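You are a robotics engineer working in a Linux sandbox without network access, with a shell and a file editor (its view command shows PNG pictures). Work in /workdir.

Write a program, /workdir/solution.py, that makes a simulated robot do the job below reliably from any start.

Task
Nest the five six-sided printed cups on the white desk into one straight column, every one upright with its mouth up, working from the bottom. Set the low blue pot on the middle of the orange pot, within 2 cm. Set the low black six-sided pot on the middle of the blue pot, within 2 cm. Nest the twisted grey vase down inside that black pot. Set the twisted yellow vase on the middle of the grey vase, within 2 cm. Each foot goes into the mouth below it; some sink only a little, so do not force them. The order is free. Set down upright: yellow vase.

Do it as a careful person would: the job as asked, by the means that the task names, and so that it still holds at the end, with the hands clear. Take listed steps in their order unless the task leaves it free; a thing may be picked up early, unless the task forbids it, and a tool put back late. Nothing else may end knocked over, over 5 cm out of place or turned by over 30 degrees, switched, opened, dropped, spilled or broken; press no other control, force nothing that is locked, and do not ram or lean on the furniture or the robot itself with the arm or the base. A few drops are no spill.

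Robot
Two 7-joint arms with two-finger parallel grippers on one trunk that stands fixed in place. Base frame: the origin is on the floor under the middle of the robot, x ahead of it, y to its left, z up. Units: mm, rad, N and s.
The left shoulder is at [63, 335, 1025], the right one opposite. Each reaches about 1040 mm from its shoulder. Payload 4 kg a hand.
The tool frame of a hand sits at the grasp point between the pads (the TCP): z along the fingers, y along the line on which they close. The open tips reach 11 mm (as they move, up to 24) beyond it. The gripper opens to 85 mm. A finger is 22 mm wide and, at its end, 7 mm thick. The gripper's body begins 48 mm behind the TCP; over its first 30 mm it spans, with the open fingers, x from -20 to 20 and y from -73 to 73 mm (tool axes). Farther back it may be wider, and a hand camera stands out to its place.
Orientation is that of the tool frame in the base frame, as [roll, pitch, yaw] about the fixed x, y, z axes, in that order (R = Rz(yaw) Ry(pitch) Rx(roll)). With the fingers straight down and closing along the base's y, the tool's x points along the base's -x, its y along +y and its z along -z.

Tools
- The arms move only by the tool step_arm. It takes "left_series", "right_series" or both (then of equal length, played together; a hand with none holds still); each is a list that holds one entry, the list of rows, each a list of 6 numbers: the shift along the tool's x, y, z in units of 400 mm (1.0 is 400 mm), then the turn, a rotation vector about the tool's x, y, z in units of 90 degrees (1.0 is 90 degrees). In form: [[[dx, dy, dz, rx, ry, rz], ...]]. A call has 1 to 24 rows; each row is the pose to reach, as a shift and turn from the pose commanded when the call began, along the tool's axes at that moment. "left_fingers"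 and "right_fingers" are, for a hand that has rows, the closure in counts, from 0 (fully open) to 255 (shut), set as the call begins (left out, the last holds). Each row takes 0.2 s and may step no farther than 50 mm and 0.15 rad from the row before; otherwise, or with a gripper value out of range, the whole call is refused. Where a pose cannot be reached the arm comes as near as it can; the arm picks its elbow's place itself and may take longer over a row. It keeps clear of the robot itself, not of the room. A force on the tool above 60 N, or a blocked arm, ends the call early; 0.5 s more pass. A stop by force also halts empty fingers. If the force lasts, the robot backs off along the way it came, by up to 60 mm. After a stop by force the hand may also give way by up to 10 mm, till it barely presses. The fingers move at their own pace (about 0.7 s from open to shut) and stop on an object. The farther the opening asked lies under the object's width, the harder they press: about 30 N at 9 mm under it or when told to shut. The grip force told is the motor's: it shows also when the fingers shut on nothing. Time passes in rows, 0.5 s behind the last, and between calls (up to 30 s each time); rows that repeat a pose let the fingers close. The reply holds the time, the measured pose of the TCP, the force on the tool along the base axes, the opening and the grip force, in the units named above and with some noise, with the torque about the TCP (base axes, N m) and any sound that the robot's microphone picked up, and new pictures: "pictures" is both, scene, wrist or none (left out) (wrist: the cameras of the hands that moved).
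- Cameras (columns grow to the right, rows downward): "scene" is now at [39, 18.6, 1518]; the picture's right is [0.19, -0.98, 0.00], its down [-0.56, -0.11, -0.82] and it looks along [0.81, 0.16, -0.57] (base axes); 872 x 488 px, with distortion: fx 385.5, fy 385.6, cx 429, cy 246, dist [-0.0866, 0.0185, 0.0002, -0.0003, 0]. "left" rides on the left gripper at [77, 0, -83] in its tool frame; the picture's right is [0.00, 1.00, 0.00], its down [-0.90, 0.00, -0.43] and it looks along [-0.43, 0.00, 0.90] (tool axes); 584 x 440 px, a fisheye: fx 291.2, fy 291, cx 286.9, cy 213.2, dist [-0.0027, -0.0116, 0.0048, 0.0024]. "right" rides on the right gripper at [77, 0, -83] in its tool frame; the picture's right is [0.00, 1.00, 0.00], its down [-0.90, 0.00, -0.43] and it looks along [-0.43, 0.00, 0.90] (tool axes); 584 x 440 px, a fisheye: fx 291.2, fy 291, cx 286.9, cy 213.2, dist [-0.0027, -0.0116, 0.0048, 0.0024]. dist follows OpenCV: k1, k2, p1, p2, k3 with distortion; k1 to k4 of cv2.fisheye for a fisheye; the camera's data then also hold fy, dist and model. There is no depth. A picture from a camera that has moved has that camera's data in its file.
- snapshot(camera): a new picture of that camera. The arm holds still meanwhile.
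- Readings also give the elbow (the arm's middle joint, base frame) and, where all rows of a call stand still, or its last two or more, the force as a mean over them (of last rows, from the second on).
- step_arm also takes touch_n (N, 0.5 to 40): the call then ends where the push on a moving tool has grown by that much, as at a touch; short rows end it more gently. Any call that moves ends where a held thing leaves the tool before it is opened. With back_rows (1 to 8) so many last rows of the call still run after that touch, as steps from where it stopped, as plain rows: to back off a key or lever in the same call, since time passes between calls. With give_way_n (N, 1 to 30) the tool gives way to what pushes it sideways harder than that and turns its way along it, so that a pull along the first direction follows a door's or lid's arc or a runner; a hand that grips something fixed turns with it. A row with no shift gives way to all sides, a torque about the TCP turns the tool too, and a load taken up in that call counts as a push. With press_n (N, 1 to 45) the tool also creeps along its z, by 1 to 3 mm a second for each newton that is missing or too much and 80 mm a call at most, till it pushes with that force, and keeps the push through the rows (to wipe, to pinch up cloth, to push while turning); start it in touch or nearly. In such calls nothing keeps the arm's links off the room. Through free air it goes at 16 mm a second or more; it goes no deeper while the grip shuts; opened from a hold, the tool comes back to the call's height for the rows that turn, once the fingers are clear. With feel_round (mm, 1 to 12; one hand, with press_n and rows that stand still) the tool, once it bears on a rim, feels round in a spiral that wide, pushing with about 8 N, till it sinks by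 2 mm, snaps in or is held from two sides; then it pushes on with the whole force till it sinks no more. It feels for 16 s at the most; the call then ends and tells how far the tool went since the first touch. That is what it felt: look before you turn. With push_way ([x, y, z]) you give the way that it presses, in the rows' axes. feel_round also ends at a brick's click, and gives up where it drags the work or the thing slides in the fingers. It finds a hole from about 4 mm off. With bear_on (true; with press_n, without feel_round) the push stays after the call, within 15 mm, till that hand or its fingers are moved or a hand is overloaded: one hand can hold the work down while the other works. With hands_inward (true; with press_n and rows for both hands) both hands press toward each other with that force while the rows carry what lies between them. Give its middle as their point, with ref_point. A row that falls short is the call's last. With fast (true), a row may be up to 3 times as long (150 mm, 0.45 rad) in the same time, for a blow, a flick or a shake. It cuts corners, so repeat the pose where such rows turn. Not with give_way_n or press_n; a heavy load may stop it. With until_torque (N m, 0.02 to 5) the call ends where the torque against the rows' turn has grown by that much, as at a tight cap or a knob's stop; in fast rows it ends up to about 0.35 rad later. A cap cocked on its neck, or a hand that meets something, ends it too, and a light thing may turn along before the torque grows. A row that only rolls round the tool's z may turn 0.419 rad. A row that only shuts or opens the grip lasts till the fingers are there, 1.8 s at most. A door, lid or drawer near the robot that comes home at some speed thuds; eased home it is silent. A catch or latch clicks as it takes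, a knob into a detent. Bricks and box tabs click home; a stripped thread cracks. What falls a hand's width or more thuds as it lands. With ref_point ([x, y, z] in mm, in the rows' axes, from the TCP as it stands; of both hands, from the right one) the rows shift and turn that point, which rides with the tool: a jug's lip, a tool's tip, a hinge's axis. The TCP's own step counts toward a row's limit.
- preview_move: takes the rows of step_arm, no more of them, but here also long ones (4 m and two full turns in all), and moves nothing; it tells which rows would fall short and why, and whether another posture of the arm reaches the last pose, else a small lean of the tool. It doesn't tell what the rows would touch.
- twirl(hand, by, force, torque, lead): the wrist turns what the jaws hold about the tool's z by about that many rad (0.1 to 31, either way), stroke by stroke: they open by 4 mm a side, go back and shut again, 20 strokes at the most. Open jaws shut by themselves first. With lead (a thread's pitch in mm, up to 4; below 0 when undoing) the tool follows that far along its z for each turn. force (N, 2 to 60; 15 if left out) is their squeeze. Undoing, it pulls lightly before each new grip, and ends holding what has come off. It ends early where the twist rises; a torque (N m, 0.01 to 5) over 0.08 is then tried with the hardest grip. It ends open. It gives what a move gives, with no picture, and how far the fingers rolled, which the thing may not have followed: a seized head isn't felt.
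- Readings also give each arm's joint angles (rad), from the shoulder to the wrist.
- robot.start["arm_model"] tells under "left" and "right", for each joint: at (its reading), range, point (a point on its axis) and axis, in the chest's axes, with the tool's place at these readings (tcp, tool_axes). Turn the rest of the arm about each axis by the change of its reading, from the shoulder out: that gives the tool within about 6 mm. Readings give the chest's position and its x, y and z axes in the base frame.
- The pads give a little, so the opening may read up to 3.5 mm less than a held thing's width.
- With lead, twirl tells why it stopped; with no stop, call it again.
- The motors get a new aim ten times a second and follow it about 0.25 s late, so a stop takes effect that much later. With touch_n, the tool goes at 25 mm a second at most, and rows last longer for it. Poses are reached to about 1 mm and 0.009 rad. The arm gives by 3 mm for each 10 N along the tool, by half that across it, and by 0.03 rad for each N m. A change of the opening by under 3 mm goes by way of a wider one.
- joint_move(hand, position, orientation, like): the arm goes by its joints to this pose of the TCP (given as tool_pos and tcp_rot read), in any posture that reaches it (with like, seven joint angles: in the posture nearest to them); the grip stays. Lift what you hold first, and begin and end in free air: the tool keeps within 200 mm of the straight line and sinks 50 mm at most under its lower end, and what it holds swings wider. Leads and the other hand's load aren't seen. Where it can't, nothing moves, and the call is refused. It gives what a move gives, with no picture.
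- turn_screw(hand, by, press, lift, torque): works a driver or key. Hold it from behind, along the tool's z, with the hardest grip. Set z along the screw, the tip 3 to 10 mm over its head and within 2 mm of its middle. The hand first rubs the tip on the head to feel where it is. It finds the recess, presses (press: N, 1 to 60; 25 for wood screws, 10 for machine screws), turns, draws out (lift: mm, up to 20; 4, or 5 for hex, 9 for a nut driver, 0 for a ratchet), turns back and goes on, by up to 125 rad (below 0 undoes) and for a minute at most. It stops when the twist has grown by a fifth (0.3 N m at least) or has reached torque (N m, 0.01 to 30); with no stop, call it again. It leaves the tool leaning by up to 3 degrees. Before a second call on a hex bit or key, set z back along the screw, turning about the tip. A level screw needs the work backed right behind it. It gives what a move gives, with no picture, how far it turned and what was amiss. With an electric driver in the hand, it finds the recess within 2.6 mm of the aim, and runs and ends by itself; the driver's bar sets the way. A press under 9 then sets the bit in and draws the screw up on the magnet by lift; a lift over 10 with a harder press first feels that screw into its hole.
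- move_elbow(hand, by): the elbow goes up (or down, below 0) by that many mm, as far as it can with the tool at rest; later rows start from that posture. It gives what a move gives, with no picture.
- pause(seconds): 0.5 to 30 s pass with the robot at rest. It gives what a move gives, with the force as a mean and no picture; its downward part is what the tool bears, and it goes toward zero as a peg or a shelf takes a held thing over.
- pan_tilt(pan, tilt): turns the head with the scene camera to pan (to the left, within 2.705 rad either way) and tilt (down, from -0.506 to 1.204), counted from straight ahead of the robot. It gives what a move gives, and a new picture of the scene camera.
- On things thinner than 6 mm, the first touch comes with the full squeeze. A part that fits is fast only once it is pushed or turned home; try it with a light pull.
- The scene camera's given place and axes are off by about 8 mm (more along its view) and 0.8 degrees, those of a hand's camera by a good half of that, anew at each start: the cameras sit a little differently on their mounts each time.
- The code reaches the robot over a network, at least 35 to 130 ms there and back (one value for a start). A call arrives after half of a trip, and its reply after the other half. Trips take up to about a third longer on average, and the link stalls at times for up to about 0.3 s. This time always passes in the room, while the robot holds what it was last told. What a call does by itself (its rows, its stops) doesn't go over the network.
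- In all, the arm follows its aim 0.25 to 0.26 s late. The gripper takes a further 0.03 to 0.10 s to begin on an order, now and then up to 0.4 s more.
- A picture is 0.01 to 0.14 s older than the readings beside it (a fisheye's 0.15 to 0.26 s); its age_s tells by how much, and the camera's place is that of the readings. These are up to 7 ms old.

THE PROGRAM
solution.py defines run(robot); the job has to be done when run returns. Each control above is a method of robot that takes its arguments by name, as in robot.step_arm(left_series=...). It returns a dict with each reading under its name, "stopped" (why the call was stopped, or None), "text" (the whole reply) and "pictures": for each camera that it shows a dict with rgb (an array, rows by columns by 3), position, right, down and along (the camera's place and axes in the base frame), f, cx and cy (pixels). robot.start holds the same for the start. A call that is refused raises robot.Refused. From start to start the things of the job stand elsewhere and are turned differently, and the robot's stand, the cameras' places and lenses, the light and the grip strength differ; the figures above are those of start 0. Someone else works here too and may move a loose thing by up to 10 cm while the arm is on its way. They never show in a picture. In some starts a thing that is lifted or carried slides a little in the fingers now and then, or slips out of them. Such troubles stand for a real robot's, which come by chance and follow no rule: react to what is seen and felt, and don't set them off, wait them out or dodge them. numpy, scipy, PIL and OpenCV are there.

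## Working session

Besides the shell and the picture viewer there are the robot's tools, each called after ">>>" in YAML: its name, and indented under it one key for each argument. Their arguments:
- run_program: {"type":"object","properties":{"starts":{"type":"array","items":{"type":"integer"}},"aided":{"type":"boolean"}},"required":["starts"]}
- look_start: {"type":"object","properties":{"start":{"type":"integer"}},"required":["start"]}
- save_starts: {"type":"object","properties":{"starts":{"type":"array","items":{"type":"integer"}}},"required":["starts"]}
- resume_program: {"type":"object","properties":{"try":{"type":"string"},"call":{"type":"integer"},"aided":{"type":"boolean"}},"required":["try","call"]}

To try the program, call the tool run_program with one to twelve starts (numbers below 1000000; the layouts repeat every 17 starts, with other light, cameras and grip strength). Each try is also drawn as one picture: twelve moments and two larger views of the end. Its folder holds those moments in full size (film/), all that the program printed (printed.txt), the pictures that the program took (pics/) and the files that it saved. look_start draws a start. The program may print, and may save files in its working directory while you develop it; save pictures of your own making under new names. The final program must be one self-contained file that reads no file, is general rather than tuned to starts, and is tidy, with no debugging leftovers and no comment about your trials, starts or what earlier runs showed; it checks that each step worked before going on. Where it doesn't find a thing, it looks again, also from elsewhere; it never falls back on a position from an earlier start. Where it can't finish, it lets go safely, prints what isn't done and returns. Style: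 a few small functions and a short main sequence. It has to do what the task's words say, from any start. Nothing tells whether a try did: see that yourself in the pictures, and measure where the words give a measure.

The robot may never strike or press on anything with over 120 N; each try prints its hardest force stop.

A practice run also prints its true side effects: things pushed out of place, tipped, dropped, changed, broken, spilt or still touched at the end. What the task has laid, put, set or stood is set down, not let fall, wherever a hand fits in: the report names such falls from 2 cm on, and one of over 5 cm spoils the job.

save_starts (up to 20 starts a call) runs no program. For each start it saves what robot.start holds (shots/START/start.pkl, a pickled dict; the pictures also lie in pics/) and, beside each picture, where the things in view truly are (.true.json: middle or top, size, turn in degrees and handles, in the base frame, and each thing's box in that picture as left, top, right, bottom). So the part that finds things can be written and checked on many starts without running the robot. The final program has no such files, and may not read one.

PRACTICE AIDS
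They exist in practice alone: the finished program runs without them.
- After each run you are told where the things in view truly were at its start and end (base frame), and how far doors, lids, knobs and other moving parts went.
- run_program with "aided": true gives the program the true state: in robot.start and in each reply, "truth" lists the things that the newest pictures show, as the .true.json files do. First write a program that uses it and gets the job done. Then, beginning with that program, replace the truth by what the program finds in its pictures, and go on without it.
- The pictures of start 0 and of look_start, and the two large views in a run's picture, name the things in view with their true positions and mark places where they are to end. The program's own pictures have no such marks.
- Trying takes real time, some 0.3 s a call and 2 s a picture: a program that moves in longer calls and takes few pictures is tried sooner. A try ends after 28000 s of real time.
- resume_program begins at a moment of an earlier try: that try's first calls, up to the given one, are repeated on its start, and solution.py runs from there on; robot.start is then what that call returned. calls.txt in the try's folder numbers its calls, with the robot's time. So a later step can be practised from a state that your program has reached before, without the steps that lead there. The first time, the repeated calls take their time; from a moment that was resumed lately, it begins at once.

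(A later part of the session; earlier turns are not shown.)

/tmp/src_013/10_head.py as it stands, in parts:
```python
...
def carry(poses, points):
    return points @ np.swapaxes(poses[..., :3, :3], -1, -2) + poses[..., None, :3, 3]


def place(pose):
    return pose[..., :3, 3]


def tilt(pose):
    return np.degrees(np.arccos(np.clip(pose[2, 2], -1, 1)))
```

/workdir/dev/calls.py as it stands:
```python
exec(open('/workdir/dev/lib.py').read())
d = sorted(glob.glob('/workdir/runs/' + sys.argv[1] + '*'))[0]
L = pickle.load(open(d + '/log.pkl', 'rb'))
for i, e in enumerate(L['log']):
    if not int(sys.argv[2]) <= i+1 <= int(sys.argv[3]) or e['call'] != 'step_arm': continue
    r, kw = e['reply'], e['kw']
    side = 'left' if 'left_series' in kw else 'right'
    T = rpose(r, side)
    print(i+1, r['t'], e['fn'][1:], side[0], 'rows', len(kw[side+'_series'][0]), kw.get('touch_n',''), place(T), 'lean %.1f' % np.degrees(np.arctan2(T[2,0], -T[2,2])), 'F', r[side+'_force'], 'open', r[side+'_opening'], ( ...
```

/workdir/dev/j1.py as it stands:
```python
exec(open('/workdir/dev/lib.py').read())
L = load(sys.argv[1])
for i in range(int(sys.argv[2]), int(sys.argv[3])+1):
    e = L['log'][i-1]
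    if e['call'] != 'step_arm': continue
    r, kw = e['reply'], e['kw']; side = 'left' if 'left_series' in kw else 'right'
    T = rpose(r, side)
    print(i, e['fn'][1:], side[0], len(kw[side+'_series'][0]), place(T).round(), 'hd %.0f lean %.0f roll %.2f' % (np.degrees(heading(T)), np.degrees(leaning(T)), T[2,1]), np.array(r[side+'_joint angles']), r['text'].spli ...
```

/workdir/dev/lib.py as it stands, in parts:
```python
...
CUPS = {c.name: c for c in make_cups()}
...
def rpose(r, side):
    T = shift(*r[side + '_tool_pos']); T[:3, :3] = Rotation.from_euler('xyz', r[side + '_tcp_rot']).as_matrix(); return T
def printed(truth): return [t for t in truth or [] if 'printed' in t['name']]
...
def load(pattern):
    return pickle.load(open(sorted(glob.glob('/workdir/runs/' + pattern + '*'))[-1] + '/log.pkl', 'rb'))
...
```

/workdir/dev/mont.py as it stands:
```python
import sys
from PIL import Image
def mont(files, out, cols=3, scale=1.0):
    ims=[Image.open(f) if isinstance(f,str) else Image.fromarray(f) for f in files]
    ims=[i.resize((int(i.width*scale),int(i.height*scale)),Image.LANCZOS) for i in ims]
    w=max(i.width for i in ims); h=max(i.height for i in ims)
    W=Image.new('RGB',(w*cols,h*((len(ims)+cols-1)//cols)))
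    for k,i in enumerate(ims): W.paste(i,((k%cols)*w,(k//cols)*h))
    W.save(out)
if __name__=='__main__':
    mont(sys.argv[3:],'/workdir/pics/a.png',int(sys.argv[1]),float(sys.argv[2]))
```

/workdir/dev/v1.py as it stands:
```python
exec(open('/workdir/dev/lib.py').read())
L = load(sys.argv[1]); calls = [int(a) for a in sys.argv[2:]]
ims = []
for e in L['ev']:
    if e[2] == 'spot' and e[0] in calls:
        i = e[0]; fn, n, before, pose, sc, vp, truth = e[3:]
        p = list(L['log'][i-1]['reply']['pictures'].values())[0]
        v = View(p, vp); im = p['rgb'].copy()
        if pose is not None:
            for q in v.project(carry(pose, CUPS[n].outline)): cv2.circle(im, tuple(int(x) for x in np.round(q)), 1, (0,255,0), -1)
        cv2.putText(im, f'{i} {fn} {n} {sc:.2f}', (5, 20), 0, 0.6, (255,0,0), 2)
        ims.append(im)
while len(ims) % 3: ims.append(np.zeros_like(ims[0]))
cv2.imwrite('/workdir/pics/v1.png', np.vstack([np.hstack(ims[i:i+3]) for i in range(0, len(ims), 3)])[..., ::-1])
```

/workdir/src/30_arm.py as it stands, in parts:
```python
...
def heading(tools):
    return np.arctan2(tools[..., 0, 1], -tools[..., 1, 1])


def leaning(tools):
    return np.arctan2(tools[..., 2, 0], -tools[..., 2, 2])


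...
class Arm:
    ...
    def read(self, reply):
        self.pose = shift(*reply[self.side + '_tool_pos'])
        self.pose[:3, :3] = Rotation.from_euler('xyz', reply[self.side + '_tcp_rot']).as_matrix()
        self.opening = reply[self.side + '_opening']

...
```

```bash
cd /workdir; python3 dev/calls.py 014_start209 91 112 | cut -c1-200;  python3 dev/j1.py 014_start209 93 93;python3 dev/j1.py 014_start209 102 102; python3 dev/calls.py 014_start209 296 310 | cut -c1-200; python3 - <<'E'
exec(open('/workdir/dev/lib.py').read())
L = load('014_start209')
for i in range(300, 312):
    r = L['log'][i-1]['reply']; print(i, r['t'], r['right_opening'], r['right_grip_force'], r['right_force'], r['right_wrist_torque'], [ (t['centre'], t['tilt'], t['yaw']) for t in printed(r.get('truth'))][-2:], [l for l in r['text'].split('\n') if 'sound' in l or 'thud' in l])
E
python3 dev/v1.py 014_start209 90 92 300 302 304 309
```

```text
91 197.2 ['play', 'move'] l rows 7  [722.   97.3 911. ] lean 57.0 F [0.7, -0.5, 0.2] open 85.2 
93 201.2 ['play', '<genexpr>'] l rows 19 4 [733.3  97.1 849.8] lean 56.9 F [0.5, -0.5, 0.8] open 85.2 stopped in row 15 (left hand): the force on the tool changed
94 205.8 ['play', 'move'] l rows 20  [ 500.6  448.6 1102.5] lean 51.4 F [-0.1, 0.4, 0.2] open 85.2 
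98 216.3 ['play', 'move'] r rows 21  [685.4  96.3 937. ] lean 57.1 F [0.7, -0.3, -0.2] open 85.4 
100 218.8 ['play', 'move'] r rows 7  [722.2  96.5 913.4] lean 57.3 F [-0.5, 0.5, -0.7] open 85.4 
102 223.0 ['play', '<genexpr>'] r rows 20 4 [735.8  95.2 850.2] lean 57.1 F [-0.3, -0.6, 0.3] open 85.4 stopped in row 16 (right hand): the force on the tool change
103 228.5 ['play', 'move'] r rows 24  [ 499.8 -449.5 1098.7] lean 51.5 F [-0.7, 0.6, 0.0] open 85.4 
107 237.2 ['play', 'move'] l rows 17  [685.9  96.7 940. ] lean 57.0 F [0.3, -0.9, 0.3] open 85.2 
109 239.7 ['play', 'move'] l rows 7  [719.8  95.  920.8] lean 57.2 F [0.0, 0.4, 0.7] open 85.2 
111 244.2 ['play', '<genexpr>'] l rows 22 4 [730.9  95.2 853.3] lean 57.5 F [0.0, 0.2, 0.0] open 85.2 stopped in row 17 (left hand): the force on the tool changed
112 248.4 ['play', 'move'] l rows 18  [ 500.1  449.5 1102.7] lean 51.4 F [-0.2, -0.6, -0.1] open 85.2 
93 ['play', '<genexpr>'] l 19 [733.  97. 850.] hd 7 lean 57 roll 0.18 [ 1.11  1.14  1.02  1.79 -2.71  0.36  1.53] 
102 ['play', '<genexpr>'] r 20 [736.  95. 850.] hd 7 lean 57 roll 0.17 [ 1.22  1.21  0.9   1.31  0.05  0.16 -0.91] 
297 658.4 ['play', '<genexpr>'] r rows 12 4 [833.5  -5.2 894.1] lean 45.5 F [0.2, 0.2, 0.1] open 85.4 
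298 659.9 ['play', 'fingers'] r rows 3  [833.3  -4.9 894.3] lean 45.5 F [-0.4, -0.3, -0.1] open 62.3 
299 661.3 ['play', 'move'] r rows 4  [833.3  -5.2 934.6] lean 45.5 F [0.3, -0.2, 0.6] open 62.3 
301 665.8 ['play', 'move'] r rows 17  [ 594.3 -105.1 1081.8] lean 45.1 F [-0.1, 0.1, -0.3] open 61.9 
303 668.2 ['play', 'move'] r rows 5  [ 622.4  -13.1 1092.4] lean 57.0 F [-1.1, 0.6, -0.9] open 61.9 
305 673.8 ['play', '<genexpr>'] r rows 23 4 [ 638.7   -4.8 1075.5] lean 45.4 F [0.4, 0.2, -0.9] open 61.9 
306 675.6 ['play', '<genexpr>'] r rows 24 3 [ 639.2   -4.6 1073.9] lean 45.8 F [0.3, -0.1, 0.3] open 61.9 stopped in row 6 (right hand): the force on the tool changed
307 677.1 ['play', 'fingers'] r rows 3  [ 638.5   -4.5 1073.9] lean 45.1 F [1.5, 0.2, 0.5] open 85.1 
308 678.7 ['play', 'move'] r rows 5  [ 620.5  -14.3 1119.5] lean 45.2 F [-0.4, -0.2, -0.1] open 85.1 
310 682.9 ['play', 'move'] r rows 17  [ 501.1 -450.1 1099.9] lean 51.4 F [0.0, -0.4, -0.3] open 85.1 Traceback (most recent call last):
  File "<stdin>", line 4, in <module>
KeyError: 't'
```

View /workdir/pics/v1.png

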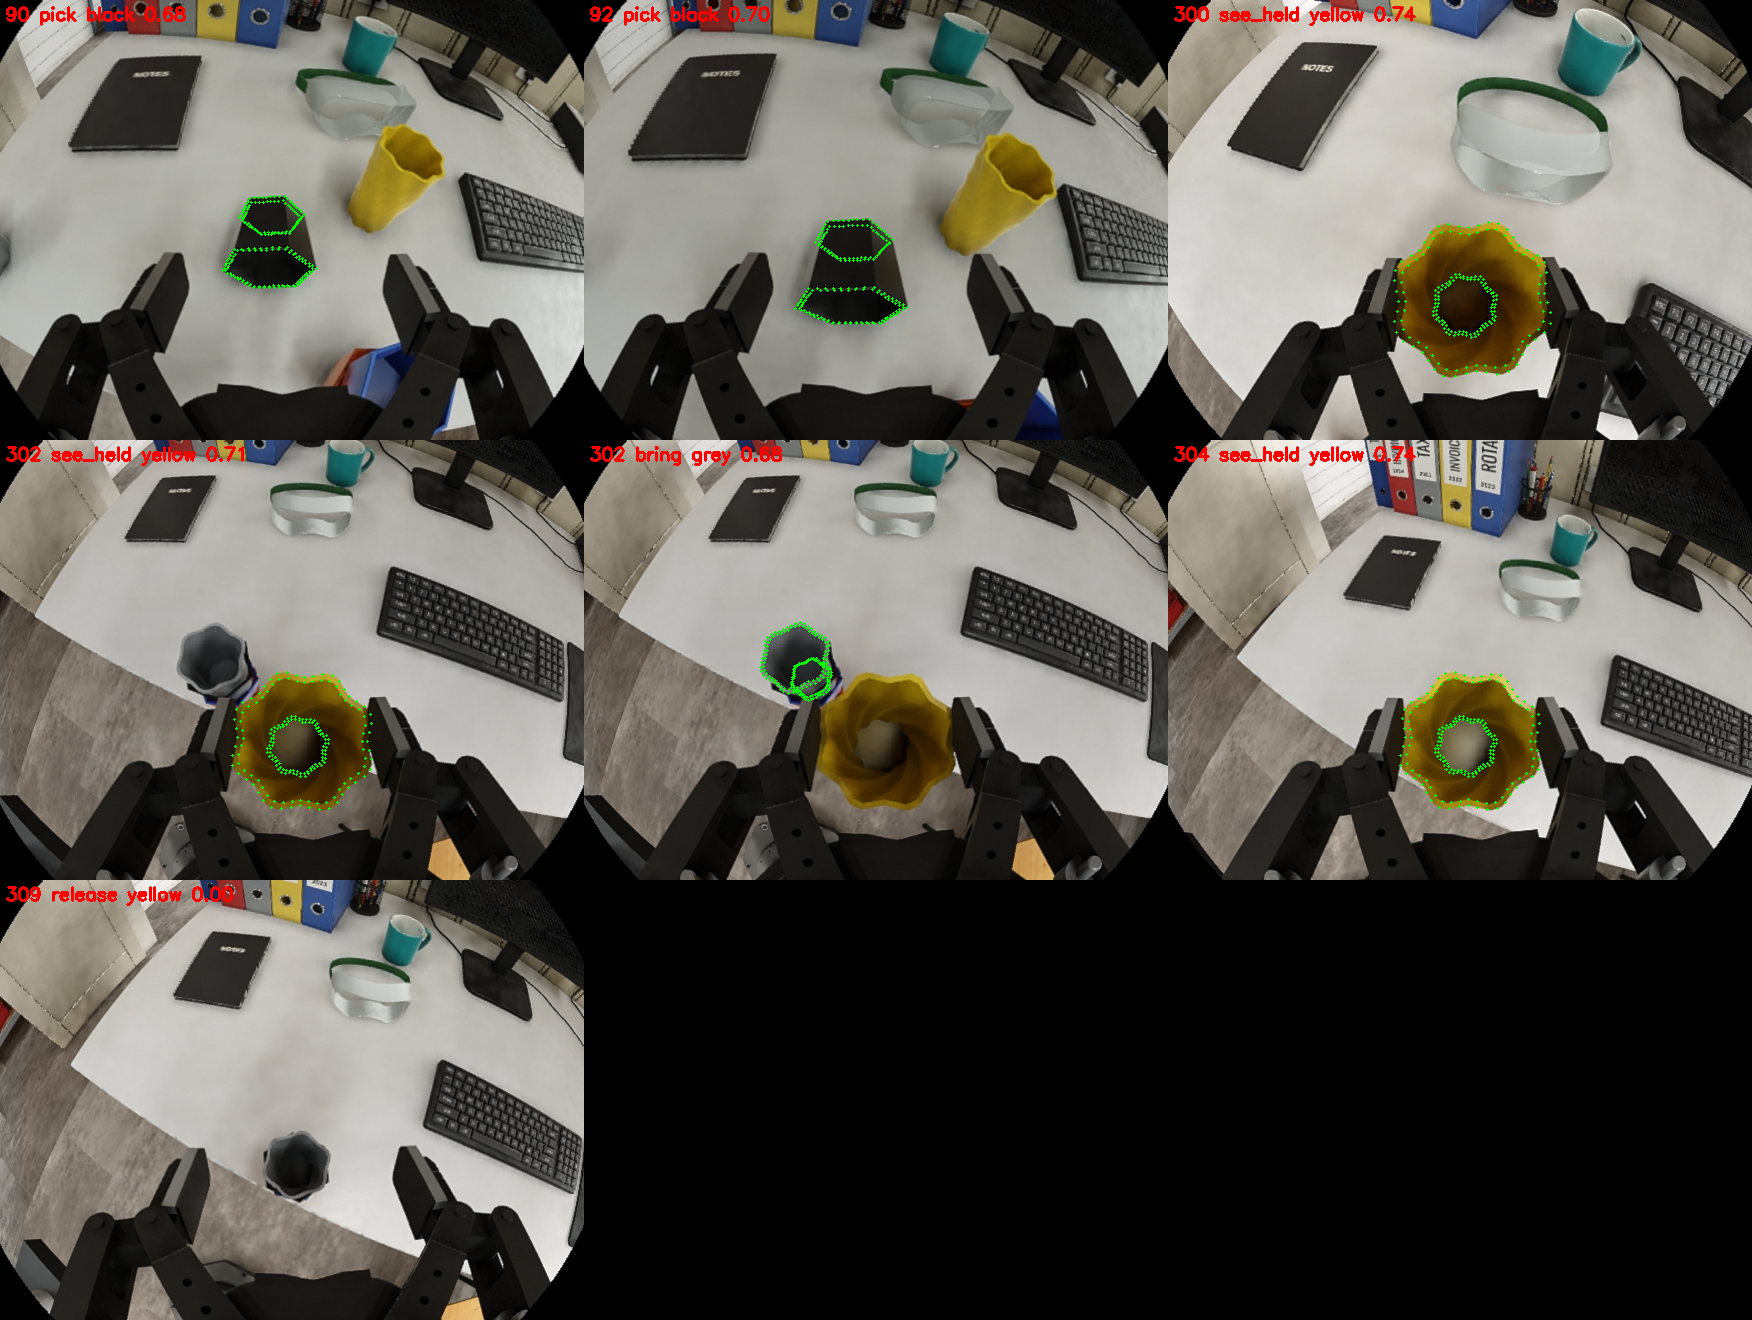

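```bash
cd /workdir; python3 - <<'E'
exec(open('/workdir/dev/lib.py').read())
L = load('014_start209')
for i in range(300, 312):
    r = L['log'][i-1]['reply']; print(i, r.get('t'), r.get('right_opening'), r.get('right_force'), r.get('right_wrist_torque'), [ (t['centre'], t['tilt'], t['yaw']) for t in printed(r.get('truth'))][-2:], [l for l in r['text'].split('\n') if 'sound' in l or 'thud' in l])
print(L['log'][305]['reply']['text'][-700:])
E
python3 dev/ev.py 0 insert 2>/dev/null | grep -i yellow | cut -c1-120; for d in 008 009 010 011 012 013 014; do python3 dev/ev.py $d insert 2>/dev/null | grep  'INSERT yellow'; done
```

```text
300 None None None None [([639.0, -5.0, 921.0], 0, 80.0), ([834.0, -5.0, 884.0], 0, 50.0)] []
301 665.8 61.9 [-0.1, 0.1, -0.3] [0.03, 0.0, 0.04] [([639.0, -5.0, 921.0], 0, 80.0), ([595.0, -105.0, 1016.0], 1, 37.0)] []
302 None None None None [([639.0, -5.0, 921.0], 0, 80.0), ([595.0, -105.0, 1016.0], 1, 37.0)] []
303 668.2 61.9 [-1.1, 0.6, -0.9] [0.0, -0.01, 0.05] [([639.0, -5.0, 921.0], 0, 80.0), ([635.0, -6.0, 1028.0], 12, 43.0)] []
304 None None None None [([639.0, -5.0, 921.0], 0, 80.0), ([635.0, -6.0, 1028.0], 12, 43.0)] []
305 673.8 61.9 [0.4, 0.2, -0.9] [0.02, 0.0, 0.03] [([639.0, -5.0, 921.0], 0, 79.0), ([640.0, -5.0, 1014.0], 1, 42.0)] []
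306 675.6 61.9 [0.3, -0.1, 0.3] [0.01, -0.04, 0.04] [([640.0, -4.0, 921.0], 1, 79.0), ([641.0, -4.0, 1012.0], 2, 42.0)] []
307 677.1 85.1 [1.5, 0.2, 0.5] [-0.01, 0.02, -0.01] [([640.0, -5.0, 921.0], 1, 77.0), ([667.0, 42.0, 62.0], 103, -140.0)] ['heard: thud, thud']
308 678.7 85.1 [-0.4, -0.2, -0.1] [0.02, 0.02, -0.01] [([640.0, -5.0, 921.0], 1, 77.0), ([754.0, 101.0, 28.0], 86, 5.0)] ['heard: thud']
309 None None None None [([640.0, -5.0, 921.0], 1, 77.0), ([754.0, 101.0, 28.0], 86, 5.0)] []
310 682.9 85.1 [0.0, -0.4, -0.3] [0.01, 0.0, -0.01] [([640.0, -5.0, 921.0], 1, 77.0), ([754.0, 101.0, 28.0], 86, 5.0)] []
311 683.9 85.1 [-0.8, 0.8, 0.1] [0.01, 0.01, 0.04] [([640.0, -5.0, 921.0], 1, 77.0), ([754.0, 101.0, 28.0], 86, 5.0)] []
9, 2.007]
left_elbow: [199.8, 278.2, 1420.2]
right_tool_pos: [639.2, -4.6, 1073.9]
right_tcp_rot: [-3.124, -0.799, 0.459]
right_force: [0.3, -0.1, 0.3]
right_wrist_torque: [0.01, -0.04, 0.04]
right_opening: 61.9
right_grip_force: 19.7
right_joint angles: [1.091, 0.456, 0.84, 1.628, 2.307, -0.489, -2.515]
right_elbow: [154.7, -165.3, 1398.7]
right joints allow a turn about the tool's z of: [0.698, -6.109]
chest position: [-0.1, 0.0, 1024.7]
chest axes: [[1.0, 0.0, 0.0], [0.0, 1.0, 0.0], [0.0, 0.0, 1.0]]
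head pan, tilt: [-0.002, 0.75]
stopped in row 6 (right hand): the force on the tool changed by as much as was asked; the commanded pose now lies on the row's line, as far along as the tool got
95 205.4 INSERT yellow right sunk 13.8 off [-1.   0.3] F[-0.1, 0.4, 0.4] touch
130 247.9 INSERT yellow rel15 right sunk 16.8 off [-1.9  0.4] F[0.2, -0.3, 0.0] touch
135 260.5 INSERT yellow rel45 left sunk 19.6 off [-0.5  0.7] F[0.2, 0.6, -0.3] touch
89 169.9 INSERT yellow rel10 right sunk 13.3 off [0.6 0.3] F[0.7, 0.6, 0.8] touch
172 361.6 INSERT yellow rel45 left sunk 15.7 off [-0.6  0.1] F[-0.1, -0.2, -0.6] touch
306 675.6 INSERT yellow rel45 right sunk 4.5 off [0.9 0.7] F[0.3, -0.1, 0.3] touch
159 345.7 INSERT yellow rel45 left sunk 14.5 off [ 0.6 -1. ] F[0.4, 0.1, -0.9] touch
```

```bash
cd /workdir; python3 - <<'E'
exec(open('/workdir/dev/lib.py').read())
for run_, lo, hi, side in (('014_start209', 296, 308, 'right'), ('014_start209', 276, 287, 'left'), ('014_start210', 150, 162, 'left'), ('014_start208', 162, 175, 'left')):
    L = load(run_); print(run_)
    for i in range(lo, hi):
        r = L['log'][i-1]['reply']
        if 't' not in r: continue
        T = printed(r.get('truth')); P = rpose(r, side)
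        t = min(T, key=lambda t: np.linalg.norm(place(P) - t['centre']))
        print(i, L['log'][i-1]['fn'][1:], r['t'], r[side+'_opening'], r[side+'_grip_force'], place(P), 'rel', t['centre'] - place(P), t['tilt'], t['yaw'], [(u['centre'], u['tilt'], u['yaw']) for u in T if u is not t][-1:])
E
```

```text
014_start209
297 ['play', '<genexpr>'] 658.4 85.4 0.0 [833.5  -5.2 894.1] rel [  0.5   1.2 -51.1] 0 50.0 [([639.0, -5.0, 921.0], 0, 80.0)]
298 ['play', 'fingers'] 659.9 62.3 20.4 [833.3  -4.9 894.3] rel [  0.7   0.9 -51.3] 0 50.0 [([639.0, -5.0, 921.0], 0, 80.0)]
299 ['play', 'move'] 661.3 62.3 20.9 [833.3  -5.2 934.6] rel [  0.7   0.2 -51.6] 0 50.0 [([639.0, -5.0, 921.0], 0, 80.0)]
301 ['play', 'move'] 665.8 61.9 20.5 [ 594.3 -105.1 1081.8] rel [  0.7   0.1 -65.8] 1 37.0 [([639.0, -5.0, 921.0], 0, 80.0)]
303 ['play', 'move'] 668.2 61.9 20.7 [ 622.4  -13.1 1092.4] rel [ 12.6   7.1 -64.4] 12 43.0 [([639.0, -5.0, 921.0], 0, 80.0)]
305 ['play', '<genexpr>'] 673.8 61.9 20.2 [ 638.7   -4.8 1075.5] rel [  1.3  -0.2 -61.5] 1 42.0 [([639.0, -5.0, 921.0], 0, 79.0)]
306 ['play', '<genexpr>'] 675.6 61.9 19.7 [ 639.2   -4.6 1073.9] rel [  1.8   0.6 -61.9] 2 42.0 [([640.0, -4.0, 921.0], 1, 79.0)]
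307 ['play', 'fingers'] 677.1 85.1 0.1 [ 638.5   -4.5 1073.9] rel [   1.5   -0.5 -152.9] 1 77.0 [([667.0, 42.0, 62.0], 103, -140.0)]
014_start209
276 ['play', 'fingers'] 616.7 61.7 20.8 [673.3 397.1 866.9] rel [  0.7  -0.1 -37.9] 0 104.0 [([834.0, -4.0, 843.0], 0, 50.0)]
277 ['play', 'move'] 618.1 61.7 20.3 [673.2 397.  906.4] rel [  0.8   0.  -37.4] 0 104.0 [([834.0, -4.0, 843.0], 0, 50.0)]
279 ['play', 'move'] 623.0 61.7 21.0 [ 570.1   68.3 1029.3] rel [  0.9  -0.3 -37.3] 0 80.0 [([834.0, -4.0, 843.0], 0, 50.0)]
281 ['play', 'move'] 625.3 61.7 21.2 [ 629.    -2.  1028.5] rel [  8.   -4.  -36.5] 12 79.0 [([834.0, -4.0, 843.0], 0, 50.0)]
283 ['play', '<genexpr>'] 630.6 61.7 20.9 [ 638.5   -4.4 1007.2] rel [  1.5  -0.6 -38.2] 0 80.0 [([834.0, -4.0, 843.0], 0, 50.0)]
284 ['play', '<genexpr>'] 634.0 61.7 20.7 [638.   -4.9 966.4] rel [  1.   -0.1 -37.4] 0 80.0 [([834.0, -4.0, 843.0], 0, 50.0)]
285 ['play', '<genexpr>'] 636.7 61.7 20.1 [637.9  -4.3 958.9] rel [  1.1  -0.7 -37.9] 0 80.0 [([834.0, -4.0, 843.0], 0, 50.0)]
286 ['play', 'fingers'] 638.3 85.1 0.0 [637.9  -4.5 959. ] rel [  1.1  -0.5 -38. ] 0 80.0 [([834.0, -4.0, 843.0], 0, 50.0)]
014_start210
150 ['play', '<genexpr>'] 326.2 85.0 0.0 [846.3 106.4 894.4] rel [ -0.3  -1.4 -51.4] 0 52.0 [([893.0, -9.0, 921.0], 1, 30.0)]
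151 ['play', 'fingers'] 327.8 61.9 20.5 [846.  106.4 894.9] rel [  1.   -0.4 -51.9] 0 53.0 [([893.0, -9.0, 921.0], 1, 30.0)]
152 ['play', 'move'] 329.2 61.9 21.1 [845.9 106.3 935.1] rel [  1.1  -0.3 -51.1] 0 53.0 [([893.0, -9.0, 921.0], 1, 30.0)]
154 ['play', 'move'] 333.5 61.9 21.0 [ 744.3  -15.4 1082. ] rel [  0.7  -0.6 -51. ] 1 53.0 [([893.0, -9.0, 921.0], 1, 30.0)]
156 ['play', 'move'] 336.4 61.9 20.5 [ 881.7   -2.1 1080.9] rel [ 10.3  -4.9 -50.9] 11 53.0 [([893.0, -9.0, 921.0], 1, 30.0)]
158 ['play', '<genexpr>'] 342.0 61.9 20.9 [ 896.2   -6.3 1060.9] rel [  0.8  -0.7 -51.9] 0 53.0 [([894.0, -8.0, 922.0], 2, 30.0)]
159 ['play', '<genexpr>'] 345.7 61.9 21.1 [ 895.6   -8.  1050.1] rel [  0.4  -1.  -52.1] 1 53.0 [([894.0, -9.0, 921.0], 2, 30.0)]
160 ['play', 'fingers'] 347.3 85.3 0.1 [ 895.6   -8.  1050.1] rel [ -0.6  -1.  -52.1] 1 53.0 [([894.0, -9.0, 921.0], 2, 30.0)]
161 ['play', 'move'] 348.8 85.3 0.1 [ 873.7    0.7 1093.3] rel [ 21.3  -9.7 -95.3] 1 53.0 [([894.0, -9.0, 921.0], 2, 30.0)]
014_start208
163 ['play', '<genexpr>'] 341.3 85.0 0.0 [878.1 -39.6 895.4] rel [  1.9   0.6 -52.4] 0 85.0 [([705.0, -113.0, 921.0], 0, -172.0)]
164 ['play', 'fingers'] 342.9 61.9 30.5 [878.1 -39.1 896. ] rel [  1.9  -0.9 -53. ] 0 85.0 [([705.0, -113.0, 921.0], 0, -172.0)]
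165 ['play', 'move'] 344.4 61.9 30.7 [878.5 -40.  935.2] rel [  1.5  -1.  -53.2] 0 85.0 [([705.0, -113.0, 921.0], 0, -172.0)]
167 ['play', 'move'] 348.8 61.9 31.1 [ 636.9   22.4 1084.3] rel [  2.1  -0.4 -53.3] 0 75.0 [([705.0, -113.0, 921.0], 0, -172.0)]
169 ['play', 'move'] 351.6 61.9 31.3 [ 691.3 -104.8 1082.7] rel [ 10.7  -6.2 -51.7] 12 75.0 [([705.0, -113.0, 921.0], 0, -172.0)]
171 ['play', '<genexpr>'] 357.5 61.9 31.2 [ 704.8 -111.8 1062.6] rel [  1.2  -0.2 -52.6] 0 75.0 [([705.0, -112.0, 921.0], 0, -173.0)]
172 ['play', '<genexpr>'] 361.6 61.9 30.7 [ 704.1 -111.4 1050.1] rel [  1.9  -0.6 -53.1] 0 75.0 [([705.0, -112.0, 921.0], 1, -174.0)]
173 ['play', 'fingers'] 363.0 85.0 0.1 [ 704.1 -111.4 1050.1] rel [  1.9  -0.6 -53.1] 0 76.0 [([705.0, -112.0, 921.0], 1, -174.0)]
174 ['play', 'move'] 364.6 85.0 0.0 [ 684.1 -100.5 1095.2] rel [ 21.9 -11.5 -98.2] 0 76.0 [([705.0, -112.0, 921.0], 1, -174.0)]
```

```bash
cd /workdir; python3 dev/ev.py 014_start208 | cut -c1-170 | grep -n -B8 -A12 trouble;  python3 dev/ev.py 014_start210 | cut -c1-170 | grep  -B5 -A14 trouble
```

```text
47-135 279.0 see_held grey s0.70 d[ 0.  0. -0.] tilt0.2 err [-0.5 -0.1  0.5] tt0
48-135 279.0 bring black s0.59 d[ 0.1  0.7 -0. ] tilt0.1 err [-0.6  0.9  0.6] tt1
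49-137 281.5 see_held grey s0.68 d[-0.  -0.  -0.1] tilt12.2 err [-1.   0.2 -0.5] tt12
50-140 293.4 INSERT grey rel15 left sunk 52.7 off [-0.4  0.1] F[-0.4, 0.2, 0.0] touch
51-143 296.7 release grey s0.84 d[ 0.5  0.  -0.2] tilt0.2 err [-0.5  0.9  0.1] tt0
52-147 303.2 survey col 4 ora[703, -113, 845] blu[704, -112, 890] bla[704, -112, 935] gre[705, -112, 960] yel[867, -97, 896]
53-149 309.3 pick yellow s0.64 d[-4.2 -5.   0. ] tilt0.0 err [-0.9  0.5  0. ] tt0
54-151 311.6 pick yellow s0.81 d[-0.1 -1.   1.3] tilt0.6 err [-1.   0.1  1.3] tt0
55:153 318.4 trouble the fingers did not close on the yellow cup
56-158 326.5 survey col 4 ora[703, -113, 845] blu[704, -112, 890] bla[704, -112, 935] gre[705, -112, 960] yel[883, -33, 896]
57-160 334.5 pick yellow s0.67 d[-3.3 -5.6 -0. ] tilt0.0 err [ 0.1  0.4 -0. ] tt0
58-162 336.6 pick yellow s0.83 d[-1.1 -0.3  0.6] tilt0.3 err [-0.8  0.1  0.6] tt0
59-166 344.4 see_held yellow s0.69 d[-0.1 -0.4 -0.5] tilt0.1 err [-0.6 -0.2  0.3] tt0
60-168 348.8 see_held yellow s0.74 d[-0.  0.  0.] tilt0.4 err [-1.2  0.3  0.4] tt0
61-168 348.8 bring grey s0.59 d[ 0.9  0.2 -0. ] tilt0.2 err [0.4 1.1 0.1] tt0
62-170 351.6 see_held yellow s0.75 d[-0.  -0.   0.1] tilt11.9 err [-0.6  0.3  0.3] tt12
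63-172 361.6 INSERT yellow rel45 left sunk 15.7 off [-0.6  0.1] F[-0.1, -0.2, -0.6] touch
64-175 364.6 release yellow s0.79 d[ 0.1 -0.1  0.3] tilt0.2 err [-1.3  0.1  0.7] tt0
65-179 371.3 survey col 5 ora[703, -113, 845] blu[704, -112, 890] bla[704, -112, 935] gre[705, -112, 960] yel[705, -112, 1051]
== /workdir/runs/014_start210 166 calls
7 14.0 LAY black [ 740. -380.] -124
9 25.3 pick black s0.59 d[-2.  -2.2  0. ] tilt0.0 err [-0.   0.3  0.4] tt0
11 27.8 pick black s0.76 d[16.5 12.8 -0.7] tilt0.5 err [-31.5 -23.7  -0.4] tt0
13 33.8 trouble the fingers did not close on the black cup
15 39.7 LAY blue [780.  20.] -97
17 43.0 pick blue s0.58 d[-3.7 -0.6 -0. ] tilt0.0 err [0.8 1.  0.4] tt0
19 45.5 pick blue s0.78 d[-1.  -0.6 -0.3] tilt0.4 err [-0.1  0.5  0. ] tt0
23 51.7 see_held blue s0.84 d[0.5 0.8 0.1] tilt0.8 err [-0.9 -0.  -0.3] tt0
28 63.9 release blue s0.84 d[-4.8 -2.9 -5. ] tilt81.9 err [ 0.2  0.3 -0.2] tt82
32 70.3 survey col 0 ora[895, -7, 845] blu[773, -10, 827]t82 bla[784, -208, 845] gre[789, 278, 868] yel[851, 104, 896]
35 77.0 survey col 1 ora[895, -7, 845] blu[773, -10, 827]t82 bla[784, -208, 845] gre[789, 278, 868] yel[851, 104, 896]
39 88.4 hunt blue s0.53 d[-0.5 -0.3 -2.4] tilt82.9 err [-0.8  0.1  1.2] tt82
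41 95.0 pick blue s0.62 d[ 0.5  0.3 -2.6] tilt82.8 err [ 0.   0.4 -1.4] tt82
43 97.9 pick blue s0.74 d[-0.3 -1.   0.2] tilt82.8 err [-0.4 -0.6 -1.3] tt82
47 105.8 trouble the blue cup is not where it was
47 105.8 see_held blue none
52 113.5 survey col 1 ora[895, -7, 845] blu[782, 54, 845] bla[784, -208, 845] gre[789, 278, 868] yel[851, 104, 896]
56 123.2 hunt blue s0.50 d[ 31.3 -47.3  16.6] tilt0.9 err [1.6 1.6 2.2] tt0
59 136.2 pick blue s0.35 d[-1.9 -1.9 -0. ] tilt0.9 err [-0.3 -0.3  2.2] tt0
61 139.2 pick blue s0.71 d[ 0.3  1.1 -1.4] tilt0.6 err [-0.   0.7  0.8] tt0
65 145.5 see_held blue s0.68 d[-0.3  0.4 -0.3] tilt0.3 err [-0.1 -0.3  0.2] tt0
67 148.7 see_held blue s0.74 d[-0.   0.  -0.1] tilt0.4 err [-0.8 -0.3 -0.5] tt1
67 148.7 bring orange s0.50 d[-5.2 -5.3 -0. ] tilt0.0 err [-0.1  0.6  0.3] tt0
69 152.2 see_held blue s0.86 d[-1.1 -0.8  0. ] tilt13.3 err [-0.4 -1.2  0.2] tt13
71 160.0 INSERT blue rel15 right sunk 9.5 off [-0.2  1. ] F[0.0, 0.8, 0.3] touch
74 162.9 release blue s0.69 d[0.3 0.7 0.5] tilt2.0 err [-1.   0.3  1. ] tt0
78 169.3 survey col 2 ora[890, -12, 845] blu[890, -11, 890] bla[784, -208, 845] gre[789, 278, 868] yel[851, 104, 896]
80 177.2 pick black s0.43 d[-4.6 -3.6 -0. ] tilt0.0 err [ 0.2 -0.5  0.3] tt0
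82 180.2 pick black s0.70 d[-0.5  0.5 -0.5] tilt0.7 err [-0.   0.1 -0.2] tt0
86 186.6 see_held black s0.73 d[ 0.3 -1.3  0.5] tilt0.4 err [-0.7 -0.3  0.3] tt0
87 190.3 trouble the right arm stopped: stopped in row 11 (right hand): the held thing left the tool; the commanded pose is now the measured one
92 197.4 survey col 2 ora[890, -12, 845] blu[890, -11, 890] bla[795, -44, 845] gre[789, 278, 868] yel[851, 104, 896]
96 206.6 hunt black s0.37 d[-12.8 -24.6  14.7] tilt0.0 err [0.3 1.4 0.3] tt0
101 222.5 hunt black s0.48 d[-77.2 -88.7  15.3] tilt1.6 err [1.  2.  0.9] tt0
104 236.8 pick black s0.39 d[ 0.7 -2.7 -2.6] tilt0.1 err [ 1.5 -1.5 -1.7] tt0
106 239.6 pick black s0.66 d[-1.5  0.5  1.2] tilt0.5 err [ 0.1 -0.8 -0.6] tt0
110 245.8 see_held black s0.62 d[ 0.2 -0.1  0.8] tilt0.3 err [-0.8 -0.1 -0.2] tt0
112 249.2 see_held black s0.59 d[ 0.  0. -0.] tilt0.1 err [-1.1  0.   0.3] tt0
112 249.2 bring blue s0.42 d[-0.1  0.3 -0. ] tilt2.0 err [-1.   0.6  1. ] tt0
114 252.3 see_held black s0.81 d[-1.3 -0.6 -0.2] tilt13.0 err [-1.4  0.2 -0.5] tt13
116 260.3 INSERT black rel45 right sunk 10.7 off [0.9 0.2] F[-0.2, 0.0, 0.2] touch
119 263.2 release black s0.58 d[ 0.4  0.5 -0.3] tilt0.3 err [-0.7  0.4 -0.4] tt0
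123 269.6 survey col 3 ora[890, -12, 845] blu[890, -10, 890] bla[891, -10, 934] gre[789, 278, 868] yel[851, 104, 896]
125 276.8 pick grey s0.63 d[-4.9 -0.4  0. ] tilt0.0 err [0.6 0.9 0. ] tt0
127 279.2 pick grey s0.73 d[-1.  -0.3  0.4] tilt0.8 err [0.1 0.8 0.4] tt0
```

```bash
cd /workdir; cat > dev/tr.py <<'E'
exec(open('/workdir/dev/lib.py').read())
L = load(sys.argv[1])
for i in range(int(sys.argv[2]), int(sys.argv[3]) + 1):
    e = L['log'][i-1]; r = e['reply']
    if e['call'] != 'step_arm': continue
    side = 'left' if 'left_series' in e['kw'] else 'right'
    T = printed(r.get('truth')); P = rpose(r, side)
    t = min(T, key=lambda t: np.linalg.norm(place(P) - t['centre'])) if T else dict(centre=np.zeros(3), tilt=0, yaw=0)
    print(i, e['fn'][1][:7], r['t'], side[0], r[side+'_opening'], r[side+'_grip_force'], place(P), 'hd %.0f L %.0f r%.2f' % (np.degrees(heading(P)), np.degrees(leaning(P)), P[2,1]), 'rel', t['centre'] - place(P), t['tilt'], t['yaw'], (r['stopped'] or '')[:50], [l for l in r['text'].split('\n') if 'heard' in l])
E
python3 dev/tr.py 014_start210 42 49; python3 dev/tr.py 014_start210 83 89;python3 dev/tr.py 014_start210 8 14; python3 dev/tr.py 014_start208 148 154; python3 dev/v1.py 014_start210 43 47 59 80 96 112
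```

```text
42 play 97.9 r 84.7 0.0 [768.8 -22.1 901.5] hd 86 L 58 r0.20 rel [  6.2  39.1 -78.5] 82 3.0  []
44 play 102.6 r 84.7 0.1 [773.5   4.  823.6] hd 87 L 57 r0.19 rel [ 1.5 13.  -0.6] 82 3.0  []
45 play 103.9 r 75.3 20.3 [773.2   4.4 823.4] hd 87 L 58 r0.19 rel [ 0.8 13.6 -0.4] 82 3.0  []
46 play 105.8 r 4.7 17.9 [773.7   4.1 863.6] hd 87 L 58 r0.18 rel [ 39.3   1.9 -44.6] 4 37.0  []
48 play 107.7 r 85.0 0.1 [773.7   4.  863.4] hd 87 L 58 r0.18 rel [ 38.3   2.  -46.4] 0 37.0  []
49 play 112.5 r 85.0 0.1 [ 498.3 -450.5 1099.4] hd 26 L 52 r0.00 rel [ 280.7  239.5 -282.4] 0 -141.0  []
83 play 183.8 r 85.5 0.0 [ 779.1 -212.1  841.6] hd 15 L 56 r-0.00 rel [ -0.1   1.1 -24.6] 0 -141.0  []
84 play 185.2 r 75.4 20.9 [ 779.  -212.1  842. ] hd 15 L 56 r-0.00 rel [  1.    0.1 -25. ] 0 -142.0  []
85 play 186.6 r 75.4 20.7 [ 779.2 -212.2  881.9] hd 15 L 56 r-0.00 rel [  0.8   0.2 -24.9] 0 -142.0  []
87 play 190.3 r 0.0 16.6 [748.5 -60.1 960.1] hd 19 L 55 r0.00 rel [  33.5   -9.9 -143.1] 0 -130.0 stopped in row 11 (right hand): the held thing lef []
88 play 192.3 r 85.1 0.0 [748.5 -60.1 960.1] hd 19 L 55 r0.00 rel [  33.5   -9.9 -143.1] 0 -130.0  []
89 play 196.3 r 85.1 0.1 [ 500.  -448.2 1100.9] hd 26 L 52 r0.01 rel [ 282.   378.2 -283.9] 0 -130.0  []
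8 play 25.3 r 85.3 0.1 [ 705.7 -255.6  972.3] hd 60 L -5 r0.00 rel [   8.3   -6.4 -155.3] 0 -140.0  []
10 play 27.8 r 85.3 0.0 [ 714.7 -258.9  896.8] hd 61 L -5 r-0.01 rel [ 47.3  33.9 -79.8] 0 -141.0  []
12 play 31.9 r 85.3 0.1 [ 730.6 -248.   841.7] hd 61 L -5 r0.00 rel [ 48.4  37.  -24.7] 0 -141.0  []
13 play 33.8 r 0.2 16.2 [ 730.7 -248.   842.2] hd 61 L -5 r0.00 rel [ 48.3  37.  -25.2] 0 -141.0  []
14 play 35.8 r 85.4 0.0 [ 730.7 -248.   842.1] hd 61 L -5 r0.00 rel [ 48.3  37.  -25.1] 0 -141.0  []
148 play 309.3 r 85.3 0.0 [ 828.5 -128.1 1015.7] hd 40 L 45 r-0.00 rel [-123.5   15.1  -94.7] 0 -172.0  []
150 play 311.6 r 85.3 0.0 [ 846.9 -116.3  976.5] hd 40 L 45 r-0.00 rel [  17.1   13.3 -133.5] 0 80.0  []
152 play 316.4 r 85.3 0.1 [ 863.6 -103.   896.2] hd 39 L 45 r-0.00 rel [ 13.4  64.  -53.2] 0 81.0  []
153 play 318.4 r 0.1 25.0 [ 863.5 -103.1  896.4] hd 39 L 45 r-0.00 rel [ 16.5  64.1 -53.4] 0 85.0  []
154 play 320.5 r 85.1 0.0 [ 863.5 -103.1  896.4] hd 39 L 45 r-0.00 rel [ 16.5  64.1 -53.4] 0 85.0  []
```

View /workdir/pics/v1.png

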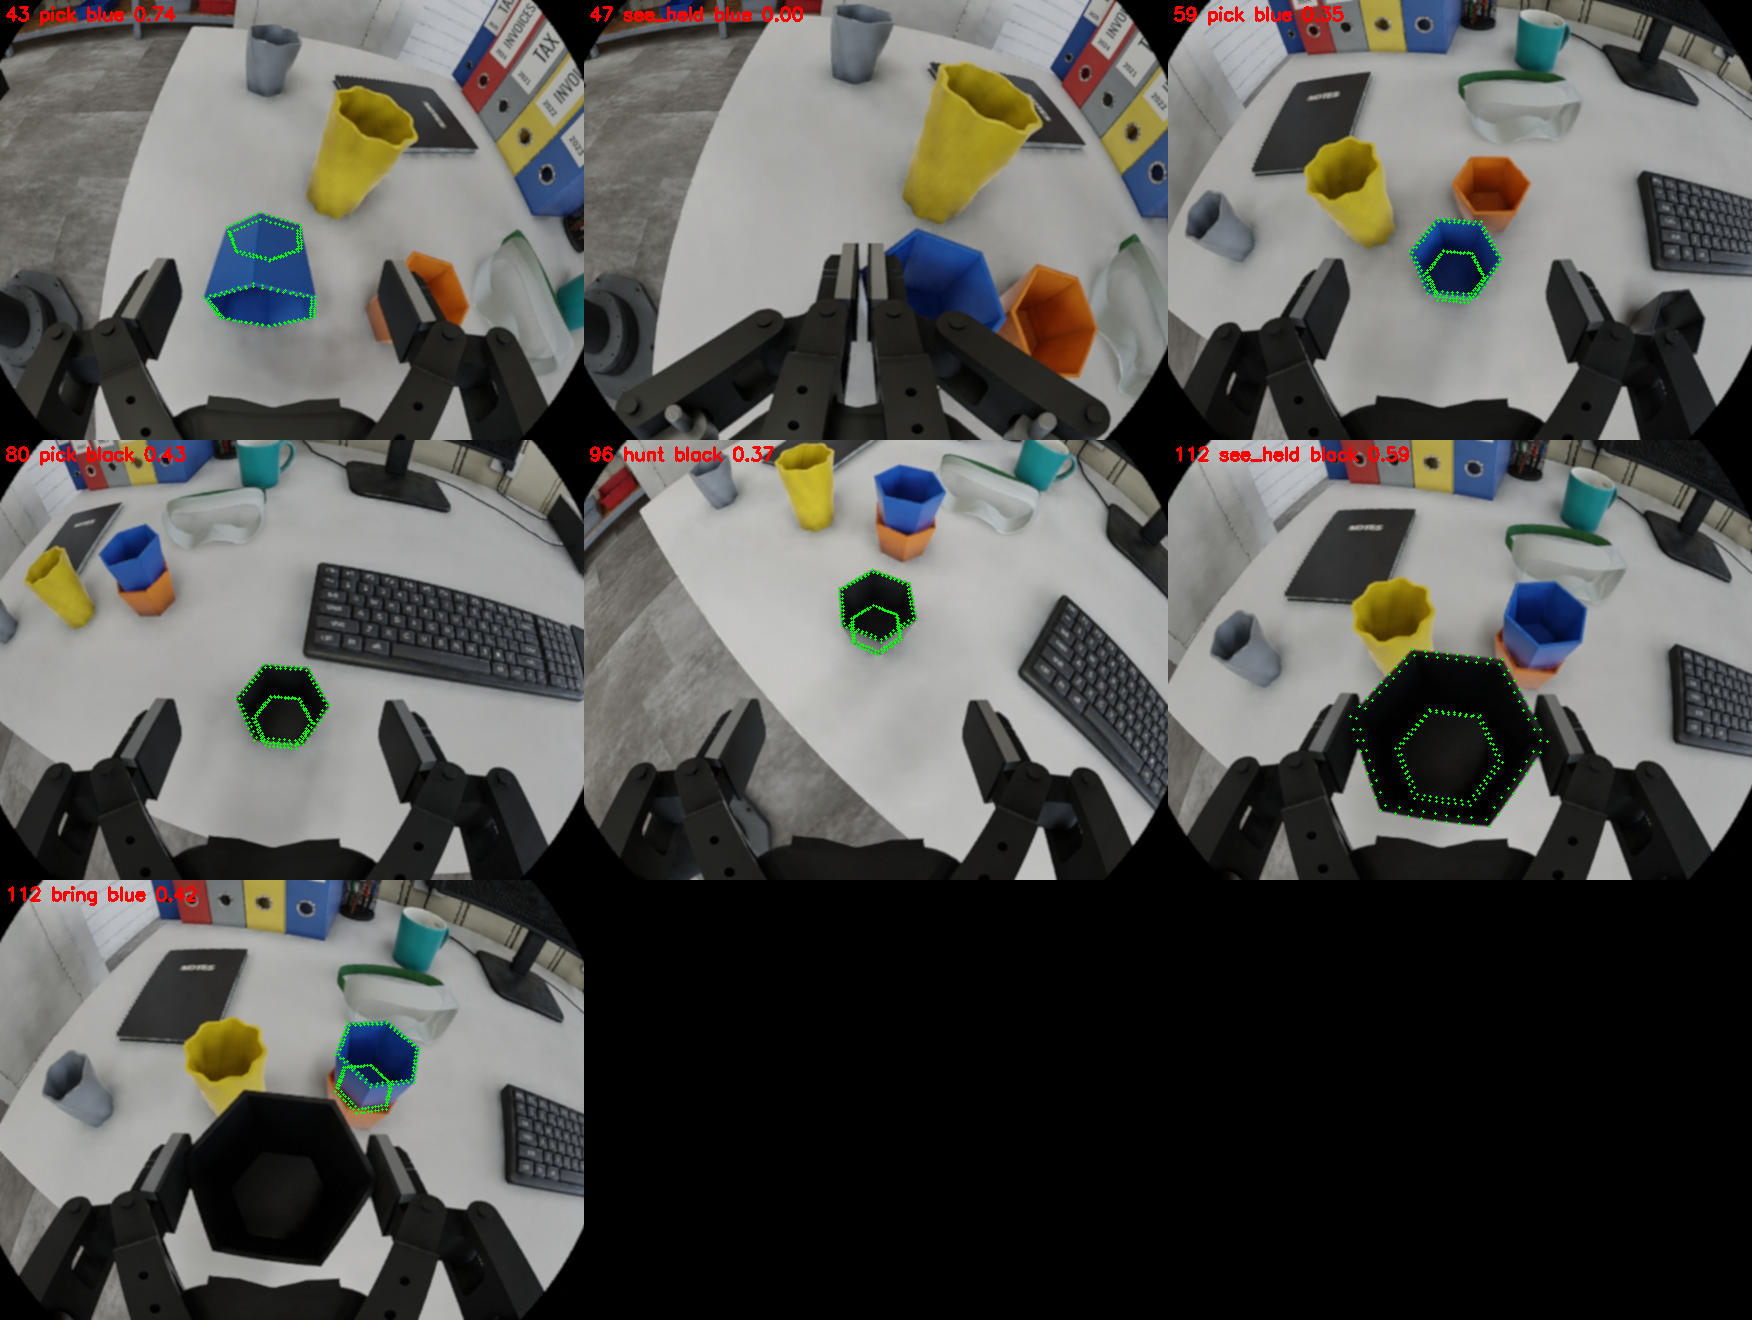

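```bash
cd /workdir; cat > dev/mk.py <<'E'
exec(open('/workdir/dev/lib.py').read())
D = []
for d in sorted(glob.glob('/workdir/runs/01[1-9]*')):
    L = pickle.load(open(d + '/log.pkl', 'rb')); seen = set()
    for e in L['ev']:
        if e[2] != 'spot': continue
        i = e[0]; fn, n, before, pose, sc, vp, truth = e[3:]
        if pose is None or not printed(truth): continue
        mid = carry(pose, np.array([[0,0,-CUPS[n].height/2]]))[0]
        t = min(printed(truth), key=lambda t: np.linalg.norm(mid - t['centre']))
        key = (fn, n, tuple((place(vp) / 15).round()))
        if np.linalg.norm(mid - t['centre']) > 4 or key in seen or abs(t['tilt'] - tilt(pose)) > 4: continue
        seen.add(key)
        p = list(L['log'][i-1]['reply']['pictures'].values())[0]
        D.append(dict(id=f'{d[-12:]}:{i}', fn=fn, n=n, pose=pose, vp=vp, pic=p, sc=sc, truth=[t['centre'] for t in printed(truth)]))
pickle.dump(D, open('/workdir/dev/fits.pkl', 'wb')); print(len(D))
for d in sorted(D, key=lambda d: d['sc'])[:25]: print(d['id'], d['fn'], d['n'], round(d['sc'], 2), round(np.linalg.norm(place(d['pose']) - place(d['vp']))))
E
python3 dev/mk.py
```

```text
354
013_start208:43 pick blue 0.2 239
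013_start208:107 pick blue 0.22 237
012_start202:63 see_held grey 0.32 112
012_start202:83 see_held grey 0.32 112
013_start206:9 pick yellow 0.32 228
013_start206:13 pick grey 0.33 227
014_start210:59 pick blue 0.35 235
014_start210:96 hunt black 0.37 263
014_start210:104 pick black 0.39 240
012_start203:108 see_held grey 0.4 105
013_start207:9 pick black 0.4 219
013_start205:23 pick yellow 0.4 234
014_start210:112 bring blue 0.42 241
014_start208:108 hunt grey 0.42 305
014_start210:80 pick black 0.43 234
012_start202:103 bring black 0.44 225
013_start207:23 pick grey 0.45 222
012_start202:32 pick black 0.47 242
014_start210:101 hunt black 0.48 262
013_start207:61 hunt black 0.49 259
014_start210:155 bring grey 0.49 289
012_start203:108 bring black 0.49 229
014_start209:251 pick black 0.5 237
014_start210:56 hunt blue 0.5 304
014_start210:67 bring orange 0.5 246
```

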